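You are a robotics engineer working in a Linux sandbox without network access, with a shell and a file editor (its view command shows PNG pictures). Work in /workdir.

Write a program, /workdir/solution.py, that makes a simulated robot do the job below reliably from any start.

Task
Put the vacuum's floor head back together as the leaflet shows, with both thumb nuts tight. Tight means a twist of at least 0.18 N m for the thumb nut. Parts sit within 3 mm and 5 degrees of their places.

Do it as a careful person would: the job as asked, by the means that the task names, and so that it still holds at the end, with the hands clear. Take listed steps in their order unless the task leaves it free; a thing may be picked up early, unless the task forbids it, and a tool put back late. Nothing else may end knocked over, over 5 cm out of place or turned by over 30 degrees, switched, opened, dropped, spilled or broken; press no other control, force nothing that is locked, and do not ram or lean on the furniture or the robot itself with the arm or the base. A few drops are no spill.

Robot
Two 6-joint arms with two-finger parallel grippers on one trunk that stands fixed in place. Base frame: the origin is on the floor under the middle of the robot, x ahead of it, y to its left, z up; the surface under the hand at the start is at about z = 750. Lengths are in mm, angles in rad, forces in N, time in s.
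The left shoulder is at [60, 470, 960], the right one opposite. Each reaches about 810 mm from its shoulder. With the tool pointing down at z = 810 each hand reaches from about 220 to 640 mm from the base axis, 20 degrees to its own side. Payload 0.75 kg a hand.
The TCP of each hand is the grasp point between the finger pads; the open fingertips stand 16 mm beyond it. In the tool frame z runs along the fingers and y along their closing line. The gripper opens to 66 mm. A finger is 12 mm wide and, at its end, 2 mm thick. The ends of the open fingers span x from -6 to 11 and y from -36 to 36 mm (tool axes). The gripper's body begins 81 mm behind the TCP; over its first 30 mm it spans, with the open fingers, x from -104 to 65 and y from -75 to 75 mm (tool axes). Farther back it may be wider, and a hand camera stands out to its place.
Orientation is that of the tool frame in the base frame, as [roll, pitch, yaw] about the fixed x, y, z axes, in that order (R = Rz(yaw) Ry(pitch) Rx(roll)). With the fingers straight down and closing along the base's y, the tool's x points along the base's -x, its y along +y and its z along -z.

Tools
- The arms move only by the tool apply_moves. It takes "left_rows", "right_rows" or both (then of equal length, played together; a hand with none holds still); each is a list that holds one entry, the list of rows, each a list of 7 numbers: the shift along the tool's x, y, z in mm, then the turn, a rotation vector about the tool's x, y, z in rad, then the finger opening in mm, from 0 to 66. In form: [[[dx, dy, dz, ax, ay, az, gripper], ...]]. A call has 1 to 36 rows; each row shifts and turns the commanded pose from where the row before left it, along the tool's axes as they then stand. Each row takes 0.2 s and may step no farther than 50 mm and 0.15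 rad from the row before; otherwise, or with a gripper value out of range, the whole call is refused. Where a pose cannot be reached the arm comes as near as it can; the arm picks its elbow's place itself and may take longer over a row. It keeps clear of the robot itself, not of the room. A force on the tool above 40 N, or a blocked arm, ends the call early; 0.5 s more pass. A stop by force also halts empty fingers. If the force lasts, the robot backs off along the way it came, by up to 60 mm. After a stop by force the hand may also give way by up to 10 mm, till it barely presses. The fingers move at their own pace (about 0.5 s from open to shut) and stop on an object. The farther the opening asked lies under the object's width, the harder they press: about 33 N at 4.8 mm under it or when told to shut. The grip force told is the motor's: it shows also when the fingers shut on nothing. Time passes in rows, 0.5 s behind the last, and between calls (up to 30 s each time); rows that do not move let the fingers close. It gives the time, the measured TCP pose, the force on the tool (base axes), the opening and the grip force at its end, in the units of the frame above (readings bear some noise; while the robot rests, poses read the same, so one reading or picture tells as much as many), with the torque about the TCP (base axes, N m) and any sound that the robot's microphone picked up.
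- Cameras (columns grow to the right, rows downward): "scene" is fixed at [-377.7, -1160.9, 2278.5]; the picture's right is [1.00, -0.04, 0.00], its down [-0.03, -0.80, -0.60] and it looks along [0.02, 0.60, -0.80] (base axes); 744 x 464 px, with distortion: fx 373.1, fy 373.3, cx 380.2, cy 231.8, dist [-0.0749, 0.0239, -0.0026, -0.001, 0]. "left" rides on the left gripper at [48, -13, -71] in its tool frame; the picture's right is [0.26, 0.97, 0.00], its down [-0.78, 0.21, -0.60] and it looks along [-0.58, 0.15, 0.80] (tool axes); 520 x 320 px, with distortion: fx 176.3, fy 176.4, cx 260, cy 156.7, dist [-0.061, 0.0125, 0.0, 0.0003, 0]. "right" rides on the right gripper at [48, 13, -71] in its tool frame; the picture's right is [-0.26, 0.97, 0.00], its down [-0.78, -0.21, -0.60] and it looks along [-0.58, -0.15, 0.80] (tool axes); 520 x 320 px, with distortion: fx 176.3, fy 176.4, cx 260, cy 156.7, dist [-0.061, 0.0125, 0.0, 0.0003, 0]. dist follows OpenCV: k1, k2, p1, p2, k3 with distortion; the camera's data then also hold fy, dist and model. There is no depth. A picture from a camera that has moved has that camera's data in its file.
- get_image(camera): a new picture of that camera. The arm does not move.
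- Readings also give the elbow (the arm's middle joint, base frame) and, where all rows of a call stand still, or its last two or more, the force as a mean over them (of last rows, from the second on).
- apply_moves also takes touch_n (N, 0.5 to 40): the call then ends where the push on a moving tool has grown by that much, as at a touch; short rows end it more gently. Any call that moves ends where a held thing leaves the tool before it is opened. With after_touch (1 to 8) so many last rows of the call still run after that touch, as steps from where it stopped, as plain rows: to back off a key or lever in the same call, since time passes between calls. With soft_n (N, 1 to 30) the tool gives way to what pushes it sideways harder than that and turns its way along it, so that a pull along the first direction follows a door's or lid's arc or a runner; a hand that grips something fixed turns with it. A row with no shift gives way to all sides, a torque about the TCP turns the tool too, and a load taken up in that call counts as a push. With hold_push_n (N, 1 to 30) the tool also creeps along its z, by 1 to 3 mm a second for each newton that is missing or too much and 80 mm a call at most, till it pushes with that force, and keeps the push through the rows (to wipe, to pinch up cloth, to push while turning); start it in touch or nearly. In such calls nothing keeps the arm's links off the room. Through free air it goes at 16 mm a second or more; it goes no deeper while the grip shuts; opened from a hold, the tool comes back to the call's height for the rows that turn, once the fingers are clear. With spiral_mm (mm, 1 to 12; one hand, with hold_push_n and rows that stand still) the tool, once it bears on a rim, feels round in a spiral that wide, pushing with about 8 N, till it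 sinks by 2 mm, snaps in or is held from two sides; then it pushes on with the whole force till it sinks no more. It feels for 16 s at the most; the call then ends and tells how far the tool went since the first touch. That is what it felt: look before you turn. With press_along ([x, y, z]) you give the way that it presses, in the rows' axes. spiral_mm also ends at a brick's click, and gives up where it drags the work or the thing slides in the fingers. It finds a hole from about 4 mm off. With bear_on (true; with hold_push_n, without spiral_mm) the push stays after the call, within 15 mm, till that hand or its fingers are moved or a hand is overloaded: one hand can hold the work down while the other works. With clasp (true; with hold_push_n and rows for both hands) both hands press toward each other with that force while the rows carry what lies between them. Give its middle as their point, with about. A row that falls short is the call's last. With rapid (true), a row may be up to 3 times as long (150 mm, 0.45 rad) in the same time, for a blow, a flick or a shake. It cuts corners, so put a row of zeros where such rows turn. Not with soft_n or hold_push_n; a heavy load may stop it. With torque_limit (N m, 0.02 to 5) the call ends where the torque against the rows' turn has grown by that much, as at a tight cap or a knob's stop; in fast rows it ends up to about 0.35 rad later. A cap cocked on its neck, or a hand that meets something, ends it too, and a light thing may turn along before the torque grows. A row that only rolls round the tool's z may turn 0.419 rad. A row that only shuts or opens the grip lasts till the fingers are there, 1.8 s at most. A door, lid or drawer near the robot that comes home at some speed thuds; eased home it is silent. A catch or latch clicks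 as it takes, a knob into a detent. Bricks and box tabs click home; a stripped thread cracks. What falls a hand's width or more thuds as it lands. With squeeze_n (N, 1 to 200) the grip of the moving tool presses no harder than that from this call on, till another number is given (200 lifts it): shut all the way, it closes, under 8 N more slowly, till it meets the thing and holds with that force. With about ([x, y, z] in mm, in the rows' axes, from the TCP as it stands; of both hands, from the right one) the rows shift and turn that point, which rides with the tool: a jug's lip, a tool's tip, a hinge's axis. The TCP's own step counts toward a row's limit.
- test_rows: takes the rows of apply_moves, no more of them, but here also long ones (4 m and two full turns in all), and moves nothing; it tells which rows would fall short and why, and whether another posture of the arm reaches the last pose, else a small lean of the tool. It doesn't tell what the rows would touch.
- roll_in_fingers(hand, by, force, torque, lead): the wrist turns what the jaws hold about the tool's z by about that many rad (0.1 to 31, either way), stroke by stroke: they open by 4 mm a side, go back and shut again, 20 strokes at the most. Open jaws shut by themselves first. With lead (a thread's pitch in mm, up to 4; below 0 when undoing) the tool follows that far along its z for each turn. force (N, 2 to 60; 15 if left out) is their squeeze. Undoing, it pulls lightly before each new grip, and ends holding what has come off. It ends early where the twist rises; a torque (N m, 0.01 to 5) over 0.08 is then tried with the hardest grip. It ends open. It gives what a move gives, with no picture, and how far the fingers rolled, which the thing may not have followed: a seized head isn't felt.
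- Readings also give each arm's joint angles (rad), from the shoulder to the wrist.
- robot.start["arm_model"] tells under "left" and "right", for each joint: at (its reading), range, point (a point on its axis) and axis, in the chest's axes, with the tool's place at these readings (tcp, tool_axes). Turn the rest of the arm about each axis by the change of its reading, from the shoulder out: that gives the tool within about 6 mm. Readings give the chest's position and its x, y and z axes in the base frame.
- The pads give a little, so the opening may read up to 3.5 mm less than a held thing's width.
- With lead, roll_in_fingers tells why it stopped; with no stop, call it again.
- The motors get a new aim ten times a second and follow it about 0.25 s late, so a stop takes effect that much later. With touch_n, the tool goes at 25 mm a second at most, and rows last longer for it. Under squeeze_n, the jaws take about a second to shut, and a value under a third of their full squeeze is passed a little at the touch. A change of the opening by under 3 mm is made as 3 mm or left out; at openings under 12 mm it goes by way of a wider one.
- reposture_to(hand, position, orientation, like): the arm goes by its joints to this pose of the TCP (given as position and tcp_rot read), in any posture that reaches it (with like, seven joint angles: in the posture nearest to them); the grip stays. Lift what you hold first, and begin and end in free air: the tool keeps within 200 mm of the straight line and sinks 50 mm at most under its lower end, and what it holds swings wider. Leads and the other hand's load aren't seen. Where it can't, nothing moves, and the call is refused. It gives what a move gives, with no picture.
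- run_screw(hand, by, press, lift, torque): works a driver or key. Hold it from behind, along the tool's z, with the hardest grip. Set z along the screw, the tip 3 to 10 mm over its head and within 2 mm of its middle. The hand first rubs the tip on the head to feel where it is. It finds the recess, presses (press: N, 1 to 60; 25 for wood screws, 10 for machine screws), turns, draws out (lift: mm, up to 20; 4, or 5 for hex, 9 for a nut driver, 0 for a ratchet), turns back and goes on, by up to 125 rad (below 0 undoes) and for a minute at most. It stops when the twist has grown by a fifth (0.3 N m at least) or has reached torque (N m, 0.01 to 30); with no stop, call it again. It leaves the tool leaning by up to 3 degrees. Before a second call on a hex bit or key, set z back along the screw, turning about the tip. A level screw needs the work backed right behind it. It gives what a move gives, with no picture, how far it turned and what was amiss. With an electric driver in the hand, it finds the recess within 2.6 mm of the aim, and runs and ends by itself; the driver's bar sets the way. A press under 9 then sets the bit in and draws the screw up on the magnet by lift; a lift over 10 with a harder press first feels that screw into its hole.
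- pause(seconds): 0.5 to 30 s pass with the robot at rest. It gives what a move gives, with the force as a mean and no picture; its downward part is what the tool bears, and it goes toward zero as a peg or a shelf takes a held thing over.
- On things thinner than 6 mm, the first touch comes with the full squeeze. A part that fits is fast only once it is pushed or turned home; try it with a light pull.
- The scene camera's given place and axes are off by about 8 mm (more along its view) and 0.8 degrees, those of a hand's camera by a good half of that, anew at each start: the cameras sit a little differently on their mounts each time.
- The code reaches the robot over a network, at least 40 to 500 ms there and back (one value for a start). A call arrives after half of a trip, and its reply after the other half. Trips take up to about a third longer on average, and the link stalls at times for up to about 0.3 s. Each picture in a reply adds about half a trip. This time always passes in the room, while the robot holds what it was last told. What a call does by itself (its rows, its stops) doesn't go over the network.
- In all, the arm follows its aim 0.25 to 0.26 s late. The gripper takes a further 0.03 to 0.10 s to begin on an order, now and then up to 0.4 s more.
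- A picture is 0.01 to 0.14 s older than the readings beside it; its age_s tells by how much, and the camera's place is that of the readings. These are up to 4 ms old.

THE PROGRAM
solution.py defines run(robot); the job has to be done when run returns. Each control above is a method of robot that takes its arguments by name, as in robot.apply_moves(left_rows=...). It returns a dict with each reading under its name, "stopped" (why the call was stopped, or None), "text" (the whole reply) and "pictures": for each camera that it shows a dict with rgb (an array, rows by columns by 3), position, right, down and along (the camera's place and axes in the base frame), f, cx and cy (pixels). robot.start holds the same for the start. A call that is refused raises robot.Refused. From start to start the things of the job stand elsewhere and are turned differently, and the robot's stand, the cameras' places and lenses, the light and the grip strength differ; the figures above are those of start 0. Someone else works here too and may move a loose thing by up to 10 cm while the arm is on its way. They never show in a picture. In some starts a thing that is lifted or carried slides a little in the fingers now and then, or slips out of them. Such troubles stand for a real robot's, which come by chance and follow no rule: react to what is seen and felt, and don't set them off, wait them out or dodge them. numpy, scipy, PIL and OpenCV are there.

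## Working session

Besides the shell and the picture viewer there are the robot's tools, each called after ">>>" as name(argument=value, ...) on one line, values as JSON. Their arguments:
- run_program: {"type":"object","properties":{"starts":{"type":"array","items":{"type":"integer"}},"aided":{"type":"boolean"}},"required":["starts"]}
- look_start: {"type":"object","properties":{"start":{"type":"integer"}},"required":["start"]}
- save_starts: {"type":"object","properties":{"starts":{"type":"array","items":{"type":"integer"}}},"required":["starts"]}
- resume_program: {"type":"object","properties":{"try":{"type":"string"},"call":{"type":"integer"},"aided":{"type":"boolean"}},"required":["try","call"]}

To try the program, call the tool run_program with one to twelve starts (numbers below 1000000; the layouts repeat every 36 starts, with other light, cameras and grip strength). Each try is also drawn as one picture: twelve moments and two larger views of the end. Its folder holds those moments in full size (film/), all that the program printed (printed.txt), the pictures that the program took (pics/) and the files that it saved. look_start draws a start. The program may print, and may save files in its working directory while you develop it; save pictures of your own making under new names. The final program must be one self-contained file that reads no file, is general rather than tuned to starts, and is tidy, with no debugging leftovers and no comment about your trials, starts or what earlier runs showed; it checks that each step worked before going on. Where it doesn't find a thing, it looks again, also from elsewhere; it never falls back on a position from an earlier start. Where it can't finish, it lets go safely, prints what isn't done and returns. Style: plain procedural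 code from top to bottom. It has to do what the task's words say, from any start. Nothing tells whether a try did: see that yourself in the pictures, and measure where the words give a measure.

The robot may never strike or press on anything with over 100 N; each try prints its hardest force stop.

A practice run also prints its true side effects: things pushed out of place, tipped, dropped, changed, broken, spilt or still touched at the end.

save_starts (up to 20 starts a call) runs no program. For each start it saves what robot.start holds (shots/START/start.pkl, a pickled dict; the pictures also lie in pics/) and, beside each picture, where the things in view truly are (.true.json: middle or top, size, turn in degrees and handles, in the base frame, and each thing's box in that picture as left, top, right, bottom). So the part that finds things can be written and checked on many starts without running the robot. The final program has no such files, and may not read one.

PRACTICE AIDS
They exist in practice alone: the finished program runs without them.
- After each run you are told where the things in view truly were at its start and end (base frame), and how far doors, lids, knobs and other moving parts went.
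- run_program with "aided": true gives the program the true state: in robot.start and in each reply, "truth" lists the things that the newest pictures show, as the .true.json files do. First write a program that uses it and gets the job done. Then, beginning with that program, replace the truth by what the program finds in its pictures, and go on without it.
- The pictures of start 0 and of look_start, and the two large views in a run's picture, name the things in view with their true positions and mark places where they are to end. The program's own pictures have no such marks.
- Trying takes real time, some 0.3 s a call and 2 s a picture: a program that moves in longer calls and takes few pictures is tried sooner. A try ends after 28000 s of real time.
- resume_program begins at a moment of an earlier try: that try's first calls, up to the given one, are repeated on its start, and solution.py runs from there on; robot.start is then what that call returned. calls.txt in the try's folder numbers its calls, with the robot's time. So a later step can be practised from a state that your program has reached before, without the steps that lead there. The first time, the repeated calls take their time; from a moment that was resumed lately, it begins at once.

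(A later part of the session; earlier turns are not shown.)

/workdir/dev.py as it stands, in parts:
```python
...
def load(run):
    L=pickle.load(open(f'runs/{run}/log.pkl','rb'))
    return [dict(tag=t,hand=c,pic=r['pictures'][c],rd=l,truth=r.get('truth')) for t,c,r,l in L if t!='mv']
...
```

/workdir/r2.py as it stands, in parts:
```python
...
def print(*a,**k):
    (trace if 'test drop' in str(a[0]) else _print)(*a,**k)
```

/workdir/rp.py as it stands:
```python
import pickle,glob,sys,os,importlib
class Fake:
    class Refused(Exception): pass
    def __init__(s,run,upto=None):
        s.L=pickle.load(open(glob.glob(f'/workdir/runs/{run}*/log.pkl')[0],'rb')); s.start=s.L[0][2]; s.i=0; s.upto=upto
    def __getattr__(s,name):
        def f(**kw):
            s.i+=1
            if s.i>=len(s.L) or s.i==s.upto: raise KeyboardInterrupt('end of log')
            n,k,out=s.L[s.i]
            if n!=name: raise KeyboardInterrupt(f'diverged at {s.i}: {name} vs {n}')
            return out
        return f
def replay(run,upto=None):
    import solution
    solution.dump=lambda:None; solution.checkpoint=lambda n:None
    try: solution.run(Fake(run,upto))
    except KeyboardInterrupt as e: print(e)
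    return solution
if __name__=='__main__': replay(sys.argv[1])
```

```bash
cd /workdir; dmesg 2>/dev/null | tail -3; ls -la runs/054_start*/log.pkl | cut -c24-; tail -n 3 runs/054_start108/printed.txt; grep -E "haul|shove|push|return|board|blocked|limit at" runs/054_start132/trace.txt | grep -v Mishap | cut -c1-170; echo; grep -E "haul|shove|push|return|board|blocked|limit at" runs/054_start133/trace.txt | grep -v Mishap| cut -c1-170; cat tr.py
```

```text
t  63448560 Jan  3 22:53 runs/054_start105/log.pkl
t  37546173 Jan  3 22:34 runs/054_start106/log.pkl
t  89538464 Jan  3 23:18 runs/054_start107/log.pkl
t  43623271 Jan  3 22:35 runs/054_start108/log.pkl
t  37511749 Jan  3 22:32 runs/054_start109/log.pkl
t  45915871 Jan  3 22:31 runs/054_start110/log.pkl
t 179534073 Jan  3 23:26 runs/054_start111/log.pkl
t  82102911 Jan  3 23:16 runs/054_start112/log.pkl
t  84090595 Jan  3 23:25 runs/054_start121/log.pkl
t  97282167 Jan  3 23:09 runs/054_start125/log.pkl
t 158113427 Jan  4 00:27 runs/054_start132/log.pkl
t 239664722 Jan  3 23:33 runs/054_start133/log.pkl
[47] Mishap: the wheel is not where it was.
[341] Mishap: the wheel is not where it was.
[7] board left [544.26 102.38 759.03   0.  ] (0.72 0.39 0.39)
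[14] board right [541.08 100.14 759.2   -0.03] (0.73 0.38 0.41)
[43] haul left [-120.09 -100.7     0.  ] [-88.07 -69.87  10.  ] [ 0.  -0.1 -1. ]
   [59] apply_moves: head pan, tilt: [0.072, 0.785] | stopped in row 3 (left hand): the arm was blocked; the commanded pose is now the measured one
[65] board left [540.69  95.01 758.27  -0.  ] (0.78 0.46 0.49)
[65] haul left [-120.33  -95.47    0.  ] [-91.48 -70.52  10.  ] [ 0.  -0.1 -1. ]
   [79] apply_moves: head pan, tilt: [0.072, 0.785] | stopped in row 3 (left hand): the arm was blocked; the commanded pose is now the measured one
[85] board left [541.25  95.79 757.79  -0.  ] (0.78 0.43 0.50)
[85] haul left [-121.1   -95.98    0.  ] [-92.23 -70.5   10.  ] [ 0.  -0.1 -1. ]
[112] shove 168 [-125.8  -99.3    0.7] [ 8. -5. -6.] [ 2. 23.  7.]
[117] board left [422.72  -5.62 757.21  -0.02] (0.72 0.39 0.42)
== haul True 146 clock 276 cpu 6
   [288] apply_moves: head pan, tilt: [0.072, 0.785] | stopped in row 3 (left hand): the force on the tool passed its limit at 49 N (the readings are from after the stop)
[1408] return [116.92  98.45   0.  ] 0.02
[1408] push right [  0.   120.45   0.  ] [  -9.81 -135.03    3.  ] [ 0.    0.39 -0.92]
[1428] shove 128 [  1.5 114.8  -1.1] [-9. -3. -0.] [ -8. -20.   6.]
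[1432] board right [418.96 110.07 756.65  -0.02] (0.93 0.49 0.52)
[1432] return [108.29  -7.84   0.  ] 0.01
[1432] push left [76.15  0.    0.  ] [-103.98   15.38    3.  ] [ 0.39  0.   -0.92]
   [1445] apply_moves: head pan, tilt: [0.072, 0.785] | stopped in row 4 (left hand): the force on the tool passed its limit at 41 N (the readings are from after the stop
[1451] board left [425.41 104.63 756.62  -0.03] (0.92 0.50 0.53)
[1451] return [101.75  -1.79   0.  ] 0.00
[1451] push left [72.87  0.    0.  ] [-100.92    6.79    3.  ] [ 0.39  0.   -0.92]
   [1462] apply_moves: head pan, tilt: [0.072, 0.785] | stopped in row 3 (left hand): the force on the tool passed its limit at 42 N (the readings are from after the stop
[1468] board left [426.86 104.16 756.62  -0.02] (0.91 0.50 0.53)
[1468] return [100.29  -1.53   0.  ] 0.01
[1468] push left [72.14  0.    0.  ] [-101.24    7.85    3.  ] [ 0.39  0.   -0.92]
   [1479] apply_moves: head pan, tilt: [0.072, 0.785] | stopped in row 2 (left hand): the force on the tool passed its limit at 40 N (the readings are from after the stop
[1485] board left [427.16 103.95 756.62  -0.03] (0.92 0.50 0.52)
[1485] return [99.98 -1.24  0.  ] 0.01
[1485] push left [71.99  0.    0.  ] [-101.01    6.62    3.  ] [ 0.39  0.   -0.92]
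   [1496] apply_moves: head pan, tilt: [0.072, 0.785] | stopped in row 3 (left hand): the force on the tool passed its limit at 40 N (the readings are from after the stop
Not done: putting the board back.

[7] board left [479.35 -14.05 758.87   0.02] (0.55 0.24 0.31)
[14] board right [487.     1.61 759.51   0.01] (0.75 0.42 0.40)
[95] haul left [-65.07  -1.38   0.  ] [-88.17  -0.12  10.  ] [ 0.  0. -1.]
[111] shove 72 [-61.5   0.   -0.8] [-0.  4. 10.] [17. -9.  4.]
[116] board left [427.55   0.63 760.19   0.01] (0.60 0.33 0.38)
== haul True 145 clock 302 cpu 4
[1259] return [44.57 -0.49  0.  ] -0.00
[1259] push left [66.57  0.    0.  ] [-102.33   -3.97    3.  ] [ 0.39  0.   -0.92]
   [1265] apply_moves: stopped in row 4 (left hand): the force on the tool passed its limit at 46 N (the readings are from after the stop); the commanded pose is now the 
[1269] return [44.57 -0.49  0.  ] -0.00
[1269] push left [66.57  0.    0.  ] [-102.33   -3.97    3.  ] [ 0.39  0.   -0.92]
   [1273] apply_moves: stopped in row 7 (left hand): the force on the tool passed its limit at 48 N (the readings are from after the stop); the commanded pose is now the 
[1277] return [44.57 -0.49  0.  ] -0.00
[1277] push left [66.57  0.    0.  ] [-102.33   -3.97    3.  ] [ 0.39  0.   -0.92]
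[1292] shove 64 [56.9  2.5  0.3] [-0. -3.  1.] [-15.  12.   8.]
[1296] board left [470.41  -3.11 759.17   0.02] (0.55 0.31 0.36)
[1296] return [2.7  4.66 0.  ] 0.01
# trace: replay a run with its own solution.py and print tip poses for a range of calls
import sys,glob,pickle,importlib.util,numpy as np,io,contextlib
from rp import Fake
run,a,b=sys.argv[1],int(sys.argv[2]),int(sys.argv[3])
sp=importlib.util.spec_from_file_location('m',glob.glob(f'/workdir/runs/{run}*/solution.py')[0]); m=importlib.util.module_from_spec(sp); sp.loader.exec_module(m)
m.dump=lambda:None; m.checkpoint=lambda *n:None; out=sys.stdout; old=m.read
def read(r):
    old(r); S=m.S; n=getattr(S.robot,'n',0)
    if a<=n<=b and S.out:
        h=S.out; T=m.tip_at(h); P=T@S.held.grip if S.held else T
        print(n,h[0],'tip',T[:3,3].round(1),'held',(m.inv(S.housing.T)@P)[:3,3].round(1),'z',T[:3,2].round(2),'F',np.round(r[h+'_ft_force']),'q',S.q[h].round(2),'w',S.width[h],file=out)
m.read=read
with contextlib.redirect_stdout(io.StringIO()):
    try: m.run(Fake(run,b+1))
    except KeyboardInterrupt as e: print(e,file=out)
```

```bash
cd /workdir && python - <<'E'
import pickle,numpy as np
np.set_printoptions(precision=2,suppress=True,linewidth=200)
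L=pickle.load(open('runs/054_start132/log.pkl','rb'))
for a,b in ((47,60),(90,112),(1434,1446)):
    for i in range(a,b+1):
        n,k,r=L[i]
        if n=='apply_moves': print(i,np.round(r['left_position']),np.round(r['left_ft_force']),np.round(r['left_torque'],1),r['left_grip_width'],np.array(r['left_joint angles'])[[0,1,3,4,5,6]], np.round(np.sum(k.get('left_rows',[[[0]*7]])[0],0)[:3]))
    print()
E
grep -n -i -E "haul|friction|mass" old/*.md 2>/dev/null | head
```

```text
47 [451.  34. 788.] [-13.  14.   2.] [ 0.1  0.  -0.1] 24.4 [ 0.8   1.02  0.81  0.11  1.26 -0.77] [-5.  1. 35.]
48 [456.  25. 786.] [-13.  15.   2.] [-0.1 -0.1 -0.1] 24.4 [ 0.81  1.08  0.7   0.11  1.31 -0.76] [-7.  4.  3.]
49 [455.  26. 783.] [ 13. -15.  -1.] [ 0.2 -0.   0.1] 24.4 [ 0.81  1.08  0.72  0.11  1.31 -0.76] [ 5.  2. -5.]
50 [453.  27. 783.] [ 14. -16.  -2.] [ 0.1 -0.   0. ] 24.4 [ 0.81  1.07  0.74  0.11  1.3  -0.76] [ 2. -1. -0.]
51 [453.  27. 783.] [ 13. -16.   0.] [ 0.1 -0.   0.1] 24.4 [ 0.81  1.06  0.75  0.12  1.28 -0.77] [ 2. -0.  2.]
52 [452.  28. 783.] [ 13. -15.  -1.] [ 0.1 -0.1  0. ] 24.4 [ 0.81  1.05  0.78  0.12  1.27 -0.77] [ 2. -0.  2.]
53 [449.  28. 783.] [ 3. -5.  1.] [ 0.1 -0.1  0.2] 6.9 [ 0.81  1.05  0.78  0.12  1.28 -0.77] [0. 0. 0.]
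54 [444.  27. 784.] [-5. 18.  8.] [-0.1 -0.4  0.1] 6.9 [ 0.81  1.05  0.77  0.13  1.29 -0.76] [-32. -50.  20.]
55 [444.  27. 784.] [7. 8. 8.] [ 0.  -0.2 -0. ] 6.9 [ 0.81  1.05  0.77  0.13  1.29 -0.75] [-5. -6.  1.]
56 [444.  26. 784.] [-2. 21.  9.] [-0.2 -0.3 -0.1] 6.9 [ 0.81  1.05  0.78  0.13  1.29 -0.74] [-5. -6.  1.]
57 [444.  26. 784.] [11.  8. 10.] [-0.  -0.4 -0.2] 6.9 [ 0.82  1.05  0.78  0.12  1.29 -0.73] [-5. -6.  1.]
58 [444.  26. 784.] [18.  6. 10.] [ 0.1 -0.  -0.3] 6.9 [ 0.82  1.05  0.78  0.12  1.29 -0.73] [-5. -6.  1.]
59 [445.  26. 783.] [ 10. -13.   1.] [ 0.2 -0.2 -0.1] 6.9 [ 0.82  1.05  0.77  0.11  1.29 -0.72] [-5. -6.  1.]
60 [445.  26. 783.] [ 12. -13.   2.] [ 0.2 -0.1 -0.1] 6.9 [ 0.82  1.05  0.77  0.11  1.29 -0.72] [0. 0. 0.]

90 [450.  29. 784.] [-12.  14.   3.] [-0.  -0.1 -0.1] 24.4 [ 0.81  1.04  0.81  0.12  1.25 -0.78] [-4.  1.  7.]
91 [449.  27. 783.] [-9. 10.  3.] [0.  0.  0.2] 6.6 [ 0.81  1.04  0.8   0.12  1.25 -0.76] [0. 0. 0.]
92 [446.  27. 784.] [ 2. 13.  6.] [-0.  -0.2  0.1] 6.6 [ 0.81  1.04  0.8   0.12  1.26 -0.75] [-31. -44.  10.]
93 [446.  27. 784.] [10.  7.  8.] [ 0.1  0.  -0.1] 6.6 [ 0.82  1.04  0.81  0.12  1.26 -0.74] [-5. -6.  1.]
94 [446.  27. 784.] [ 7. 14.  8.] [ 0.   0.  -0.2] 6.6 [ 0.82  1.03  0.81  0.11  1.26 -0.73] [-5. -6.  1.]
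95 [445.  27. 784.] [20.  2.  7.] [ 0.1  0.1 -0.3] 6.6 [ 0.82  1.03  0.81  0.1   1.25 -0.72] [-5. -6.  1.]
96 [441.  24. 784.] [ 2. 22.  5.] [ 0.3 -0.2 -0.2] 6.9 [ 0.83  1.03  0.81  0.1   1.26 -0.7 ] [-5. -6.  1.]
97 [418.   4. 784.] [ 0. 18.  7.] [ 0.2 -0.1 -0.1] 6.6 [ 0.88  1.03  0.81  0.11  1.25 -0.69] [-5. -6.  1.]
98 [418.   4. 784.] [10. 10.  7.] [ 0.1  0.  -0.2] 6.6 [ 0.88  1.03  0.81  0.11  1.25 -0.68] [-5. -6.  1.]
99 [418.   4. 784.] [18.  2.  8.] [ 0.2  0.1 -0.3] 6.6 [ 0.88  1.03  0.81  0.11  1.25 -0.67] [-5. -6.  1.]
100 [418.   4. 784.] [12. 13.  9.] [ 0.1  0.1 -0.4] 6.6 [ 0.88  1.03  0.81  0.1   1.25 -0.66] [-5. -6.  1.]
101 [391. -19. 784.] [ 4. 12.  8.] [ 0.6 -0.3  0. ] 6.6 [ 0.94  1.03  0.81  0.11  1.24 -0.63] [-5. -6.  1.]
102 [391. -19. 784.] [-2. 24.  6.] [-0.1 -0.2 -0.1] 6.6 [ 0.94  1.03  0.81  0.11  1.24 -0.62] [-5. -6.  1.]
103 [391. -19. 784.] [ 0. 24.  7.] [-0.1 -0.1 -0.3] 6.6 [ 0.94  1.04  0.8   0.1   1.25 -0.61] [-5. -6.  1.]
104 [376. -31. 784.] [ 0. 20.  7.] [ 0.4 -0.3 -0.1] 6.6 [ 0.98  1.04  0.79  0.1   1.25 -0.59] [-5. -6.  1.]
105 [376. -31. 784.] [-2. 27.  9.] [-0.1 -0.2 -0.2] 6.6 [ 0.98  1.05  0.77  0.1   1.26 -0.58] [-5. -6.  1.]
106 [376. -31. 784.] [-1. 30.  9.] [-0.2 -0.1 -0.3] 6.6 [ 0.98  1.05  0.77  0.09  1.27 -0.57] [-5. -6.  1.]
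107 [358. -47. 784.] [-1. 20.  6.] [ 0.2 -0.3 -0.1] 6.6 [ 1.02  1.07  0.74  0.09  1.27 -0.54] [-5. -6.  1.]
108 [358. -47. 784.] [-1. 26.  7.] [-0.2 -0.1 -0.2] 6.6 [ 1.02  1.07  0.74  0.09  1.27 -0.54] [-5. -6.  1.]
109 [351. -54. 784.] [ 1. 23.  7.] [ 0.1 -0.2 -0.2] 6.6 [ 1.03  1.09  0.7   0.09  1.29 -0.52] [-5. -6.  1.]
110 [343. -60. 784.] [ 0. 26.  7.] [-0.2 -0.1 -0.2] 6.6 [ 1.05  1.1   0.68  0.09  1.3  -0.51] [-5. -6.  1.]
111 [343. -60. 784.] [-0. 29.  8.] [-0.2 -0.  -0.3] 6.6 [ 1.05  1.1   0.66  0.09  1.32 -0.5 ] [-5. -6.  1.]
112 [324. -72. 784.] [ 2. 21.  9.] [ 0.3 -0.4 -0. ] 6.6 [ 1.09  1.11  0.65  0.09  1.32 -0.48] [-5. -9.  1.]

1434 [293. 135. 848.] [-3.  8.  0.] [-0.1  0.   0.1] 0.0 [ 1.13  0.31  1.96 -0.48  0.81 -0.08] [-123. -221.  124.]
1435 [288. 132. 826.] [ 2. -1.  4.] [0.1 0.1 0. ] 0.0 [ 1.14  0.35  2.   -0.52  0.72 -0.01] [  3. -16.  21.]
1436 [306. 133. 785.] [-4.  5.  3.] [0.1 0.  0. ] 0.0 [ 1.1   0.47  1.98 -0.6   0.62  0.04] [-2.  9. 46.]
1437 [312. 133. 774.] [-5.  6.  8.] [ 0.1  0.  -0. ] 0.0 [ 1.08  0.5   1.97 -0.63  0.59  0.06] [ 1.  1. 14.]
1438 [314. 132. 775.] [ 1. -5.  7.] [0.2 0.  0. ] 0.0 [ 1.08  0.5   1.97 -0.65  0.58  0.08] [ 6. -3.  1.]
1439 [314. 132. 775.] [ 1. -6.  7.] [0.2 0.  0. ] 0.0 [ 1.08  0.49  1.98 -0.67  0.56  0.1 ] [ 3. -2.  1.]
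1440 [314. 132. 775.] [ 2. -7. 11.] [ 0.2 -0.  -0. ] 0.0 [ 1.08  0.49  1.99 -0.69  0.55  0.11] [ 3. -2.  2.]
1441 [314. 133. 775.] [  4. -10.   9.] [ 0.3 -0.1 -0. ] 0.0 [ 1.08  0.49  2.   -0.7   0.54  0.13] [ 3. -2.  1.]
1442 [317. 135. 774.] [-8. -4. 20.] [ 0.3 -0.1  0. ] 0.0 [ 1.08  0.49  2.   -0.72  0.54  0.13] [11. 13. 10.]
1443 [320. 136. 774.] [-15.   3.  23.] [ 0.  -0.1  0.1] 0.0 [ 1.07  0.49  2.   -0.71  0.54  0.12] [-0.  7.  3.]
1444 [323. 136. 774.] [-20.   6.  26.] [ 0.1 -0.2  0.1] 0.0 [ 1.06  0.5   1.99 -0.7   0.54  0.09] [-0.  7.  3.]
1445 [322. 135. 777.] [-2.  2.  2.] [0.1 0.  0.1] 0.0 [ 1.06  0.49  1.98 -0.68  0.55  0.07] [-0.  7.  3.]
1446 [322. 135. 777.] [-2.  2.  3.] [0.1 0.  0.1] 0.0 [ 1.06  0.49  1.98 -0.68  0.55  0.07] [0. 0. 0.]
```

View /workdir/runs/054_start132/film.png

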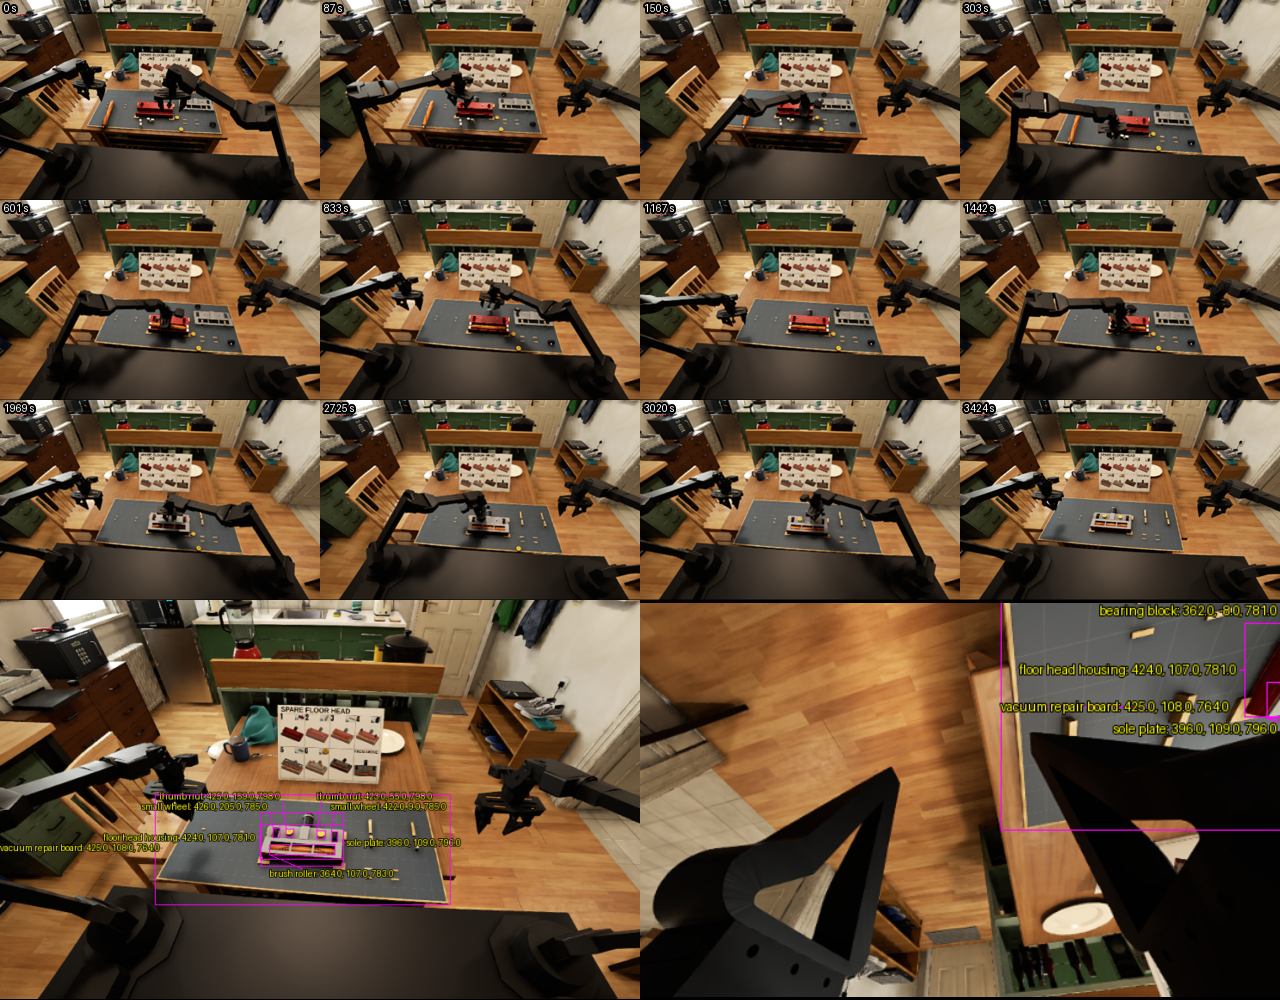

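```bash
cd /workdir && f(){ sed -n "/== $2/,\$p" runs/054_start$1/trace.txt | grep -v "^Mishap: the .* arm\|Mishap: test" | sed 's/head pan[^|]*| //; s/; the commanded.*//' | cut -c1-130 | head -$3; }; echo --105; f 105 haul 22; echo ...; f 105 s1 62
```

```text
--105
== haul True 100 clock 191 cpu 4
[100] seat block [-82.99 141.39  -3.5    0.  ]
[103]    refit block [-0.1  0.1 -0.4] [-2. -5. 11.] 0.79 170
[108] took block left True [-0.7  0.7  0.6] [-15.  -6.  -8.] width 10.5
  (test drop) block
[116]      grid 0 [-1.9  5.4 -0.6] [-5. -3.  2.] 103 0.77 odd 122
[118]      grid 0 [ 0.9 -4.  -0.3] [ 2.  2. -1.] 100 0.66 odd 89
[120]      grid 0 [1.8 6.3 0.4] [-7.  2.  1.] 67 0.83 odd 142
[120]    refit block [ 0.1 -0.1 -0. ] [ -6. -10.  -1.] 0.82 499
[120] found block [-149.7  258.3   19.5] [-0.02  0.    1.  ] 1.06
[120] seat block [-85.   142.76  -2.45   0.02]
[124]      grid 0 [-0.3 -6.7 -0.1] [ 6.  5. -3.] 47 0.46 odd 165
[124]    refit block [-0.3 -0.1 -1.4] [9. 7. 8.] 0.84 170
[129] took block left True [ 0.4  1.7 -0.4] [ 2. -5. -3.] width 10.4
[131]    held block [-2.6 -1.6  0.6] [ 37. -47. -10.] 0.37 96
[134]    held block [-2.5 -0.3  6. ] [ 27. -70. -30.] 0.60 102
[134]    housing housing [-0.1  0.8  0. ] [ 0. -0.  5.] 0.59 272
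   [142] apply_moves: stopped in row 6 (left hand): the force on the tool passed its limit at 40 N (the readings are from after th
[147]      grid 0 [-1.4  2.9  0.7] [-5. -5.  2.] 26 0.64 odd 57
[147]    held block [-0.6  0.7 -0.4] [ -97. -109.   -5.] 0.54 90
[160]      grid 0 [ 1.  -3.1  0.2] [ 1.  3. -3.] 100 0.62 odd 77
[160]    housing housing [-0.1 -1.1 -0. ] [-0.  0. -4.] 0.65 1365
...
== s1 True 232 clock 455 cpu 1
[232] seat roller [160.08 283.83  -8.04   0.  ]
[236]    refit roller [-0.3 -0.4 -0.1] [-1. -0. -2.] 0.91 125
[236] ends -0.25 48.3
[241] took roller left True [-0.5  0.1  0.2] [ -5. -16.   3.] width 30.9
  (test drop) roller
[251]      grid 0 [ 1.  -4.9 -0.9] [ 3.  1. -1.] 80 0.71 odd 136
[253]      grid 0 [1.7 6.1 0.2] [-5.  2.  0.] 106 0.66 odd 159
[253] ends -0.25 237.9
[253] found roller [ 96.9 281.6  15.5] [-0.  0.  1.] 1.01
[253] seat roller [161.93 282.42  -8.7    0.  ]
[256]      grid 0 [-2.4 -0.7 -0.6] [-1. -1. -1.] 71 0.72 odd 41
[256]    refit roller [ 0.1 -0.3 -0.5] [-2. -0. -1.] 0.92 125
[256] ends 0.00 51.5
[261] took roller left True [-0.8  0.4  0.5] [ 2.  2. -1.] width 30.8
[263]    held roller [0.6 0.  8.5] [ 75. -24.  23.] 0.55 108
[266]    held roller [ 0.1 -0.7 -0. ] [74. -1. 29.] 0.56 105
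[266]    housing housing [-0.3  0.5 -0. ] [-0. -0. -2.] 0.69 270
   [275] apply_moves: stopped in row 6 (left hand): the force on the tool passed its limit at 49 N (the readings are from after th
[280]    held roller [ 0.2 -2.3  0. ] [228.  -4. -11.] 0.56 107
[292]      grid 0 [ 1.5 -4.3  0.5] [ 4.  4. -0.] 106 0.62 odd 130
[292]    refit roller [-1.6 -0.7 -0.2] [  5.   7. -58.] 0.85 304
[292] ends 0.00 196.9
[292] seat roller [-81.47 119.45  -8.9    0.  ]
[295]      grid 0 [-1.7  4.4  0.1] [-2. -2. -1.] 52 0.81 odd 130
[295]    refit roller [-0.1 -0.9 -0.6] [-3. -0. -2.] 0.89 130
[295] ends 0.00 46.1
[300] took roller left True [-1.3  0.3  1. ] [-3.  3.  6.] width 30.7
[302]    held roller [ 1.  -0.6  7.9] [ 0.  2. -0.] 0.50 109
[305]    held roller [ 0.8 -0.6 -2.4] [69. 11. 23.] 0.59 110
[305]    housing housing [ 1.  -0.3  0. ] [ -0.  -0. -10.] 0.68 315
   [315] apply_moves: stopped in row 4 (left hand): the force on the tool passed its limit at 40 N (the readings are from after th
[320]    held roller [-1.2 -1.9 -6.2] [305. -21.   2.] 0.54 113
[331]      grid 0 [ 1.5 -4.3 -0.3] [ 4.  3. -0.] 107 0.61 odd 138
[331]    refit roller [ 3.7  0.1 -0.2] [  3.  -2. -50.] 0.85 303
[331] ends 0.00 205.1
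[331] seat roller [-79.08 179.04  -8.87   0.  ]
[334]      grid 0 [4.6 0.  0.5] [-1.  5. -1.] 68 0.79 odd 122
[334]    refit roller [-0.3  0.8 -0.7] [ 1.  0. -2.] 0.88 127
[334] ends 0.50 60.0
[339] took roller left True [ 0.3 -0.3  0.2] [-9.  1.  6.] width 30.7
[341]    held roller [-1.1 -0.5  4.6] [-88.   6.   9.] 0.58 109
[345]      grid 0 [-4.8  6.  -0.4] [-5. -2.  2.] 19 0.58 odd 168
[345]    held roller [0.1 0.2 0.1] [-27.   1.  -9.] 0.65 109
[345]    housing housing [-0.3  0.9  0. ] [-0.  0.  1.] 0.71 338
[355] roller [ 1.1 -1.9 13. ] [-43. -21.   4.]
[360]      grid 0 [ 3.4 -4.6 -0.5] [ 5. -7. 14.] 12 0.18 odd 109
[362]      grid 0 [  5.  -17.7  -0.5] [ 4. -7. 14.] 26 0.23 odd 489
[362]    housing housing [-0.2 -0.7 -0. ] [-0. -0. 17.] 0.14 1222
Mishap: the housing is not seen in its nest.
[372]      grid 1 [  -7.1 -141.7   -0.8] [  4.   0. 213.] 9 0.06 odd 48
[374] board left [412.9   19.41 755.28   0.03] (0.26 0.28 0.23)
Mishap: the board with the housing is not found.
[382] board left [410.04 119.51 755.28   0.04] (0.33 0.31 0.33)
[384]      grid 1 [  12.4 -176.2   -1.1] [ 13. -12. 264.] 7 0.04 odd 53
[388] board left [412.63  19.31 755.29   0.03] (0.26 0.24 0.25)
[390]      grid 1 [364.  128.3  -2.1] [ -29.  -10. -344.] 4 0.04 odd 118
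Mishap: the board with the housing is not found.
[396] board left [410.39 120.18 755.28   0.04] (0.28 0.28 0.29)
[400]      grid 1 [-132.7 -152.2   -9. ] [ -6. -13. 376.] 6 0.08 odd 38
[402] board left [412.59  19.22 755.29   0.03] (0.21 0.24 0.21)
[404]      grid 1 [351.5 116.4   9.4] [  28.   -6. -335.] 4 0.04 odd 73
```

```bash
cd /workdir && ls && wc -l src/*.py && cat mk mkr r0.py r2.py
```

```text
base.py
c008.pkl
c008b.pkl
data
dev.py
dims.py
dv.py
e1.py
e2.py
e3.py
e4.py
e5.py
e6.py
ed.py
f1.pkl
f1.py
final.py
grid0.py
lay.py
mdl0.py
mk
mkfinal.py
mkr
mont.py
o1.txt
o2.txt
old
pics
pl.py
plot.py
r0.py
r1.py
r2.py
rp.py
runs
shots
sol.py
solution.py
src
start0
sv.py
t10.py
t11.py
t12.py
t13.py
t14.py
t15.py
t16.py
t17.py
t18.py
t19.py
t2.py
t20.py
t21.py
t22.py
t23.py
t24.py
t25.py
t26.py
t27.py
t28.py
t29.py
t3.py
t30.py
t4.py
t5.py
t6.py
t7.py
t8.py
t9.py
tab.py
tr.py
x1.py
x2.py
x3.py
x4.py
x5.py
x6.py
x7.py
x8.py
x9.py
xl.py
xs.py
  178 src/a_geom.py
  163 src/b_move.py
  321 src/c_cam.py
  166 src/d_model.py
  106 src/e_find.py
  184 src/f_detect.py
  189 src/g_plan.py
  307 src/h_hand.py
   60 src/hook.py
   92 src/i_board.py
  193 src/j_run.py
 1959 total
#!/bin/bash
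cd /workdir; cat src/[a-z]_*.py > sol.py; cat sol.py src/hook.py "$@" > solution.py; python -c "import solution"
#!/bin/bash
# mkr RUN FIRST [LAST] : build a resume program; prints the call number
cd /workdir; cat > r1.py <<F
def run(robot):
    restore(robot,'$1','$2'); S.__dict__.setdefault('astray',False); $4
    main('$2','$3')
F
./mk x8.py r1.py; python -c "
import pickle,glob;print(glob.glob('runs/$1*')[0],pickle.load(open(glob.glob('runs/$1*/cp_$2.pkl')[0],'rb'))['n'])"
_persist,_run=persist,run
def persist(tries,step,*a):
    name={'take_stock':'stock','clear_edges':'edges','bring_board_near':'haul','return_board':'back','withdraw':'park'}.get(step.__name__) or 's%d'%[s is a[0] for s in SEATS].index(True)
    t=time.process_time(); ok=_persist(tries,step,*a)
    (trace if ok else print)('==',name,ok,S.robot.n,f"clock {S.reply['clock']:.0f} cpu {time.process_time()-t:.0f}"); checkpoint(name,0); dump()
    return ok
def run(robot):
    try: _run(Spy(robot))
    except Exception: traceback.print_exc(file=__import__('sys').stdout)
    save_state(); dump()
_glide=glide; DROPS={'block':1,'wheel':2,'roller':1,'plate':1,'nut':1}; LASTDROP=[0]
def glide(hand,*poses,**k):
    import sys
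    if sys._getframe(1).f_code.co_name=='take' and S.held is not None and DROPS[S.held.kind] and not S.mishaps:
        DROPS[S.held.kind]-=1; part=S.held
        _glide(hand,raised(hand,shifted(tip_at(hand),36*Z),0),speed=80)
        print('  (test drop)',part.kind)
        S.held=None; w=S.width[hand]+7
        read(S.robot.apply_moves(**{hand+'_rows':[[[0,0,0,0,0,0,float(min(w,66))]]*3+[[0]*7]*4]})); S.held=part
        raise Trouble('test drop')
    _glide(hand,*poses,**k)
_print=print
def print(*a,**k):
    (trace if 'test drop' in str(a[0]) else _print)(*a,**k)
```

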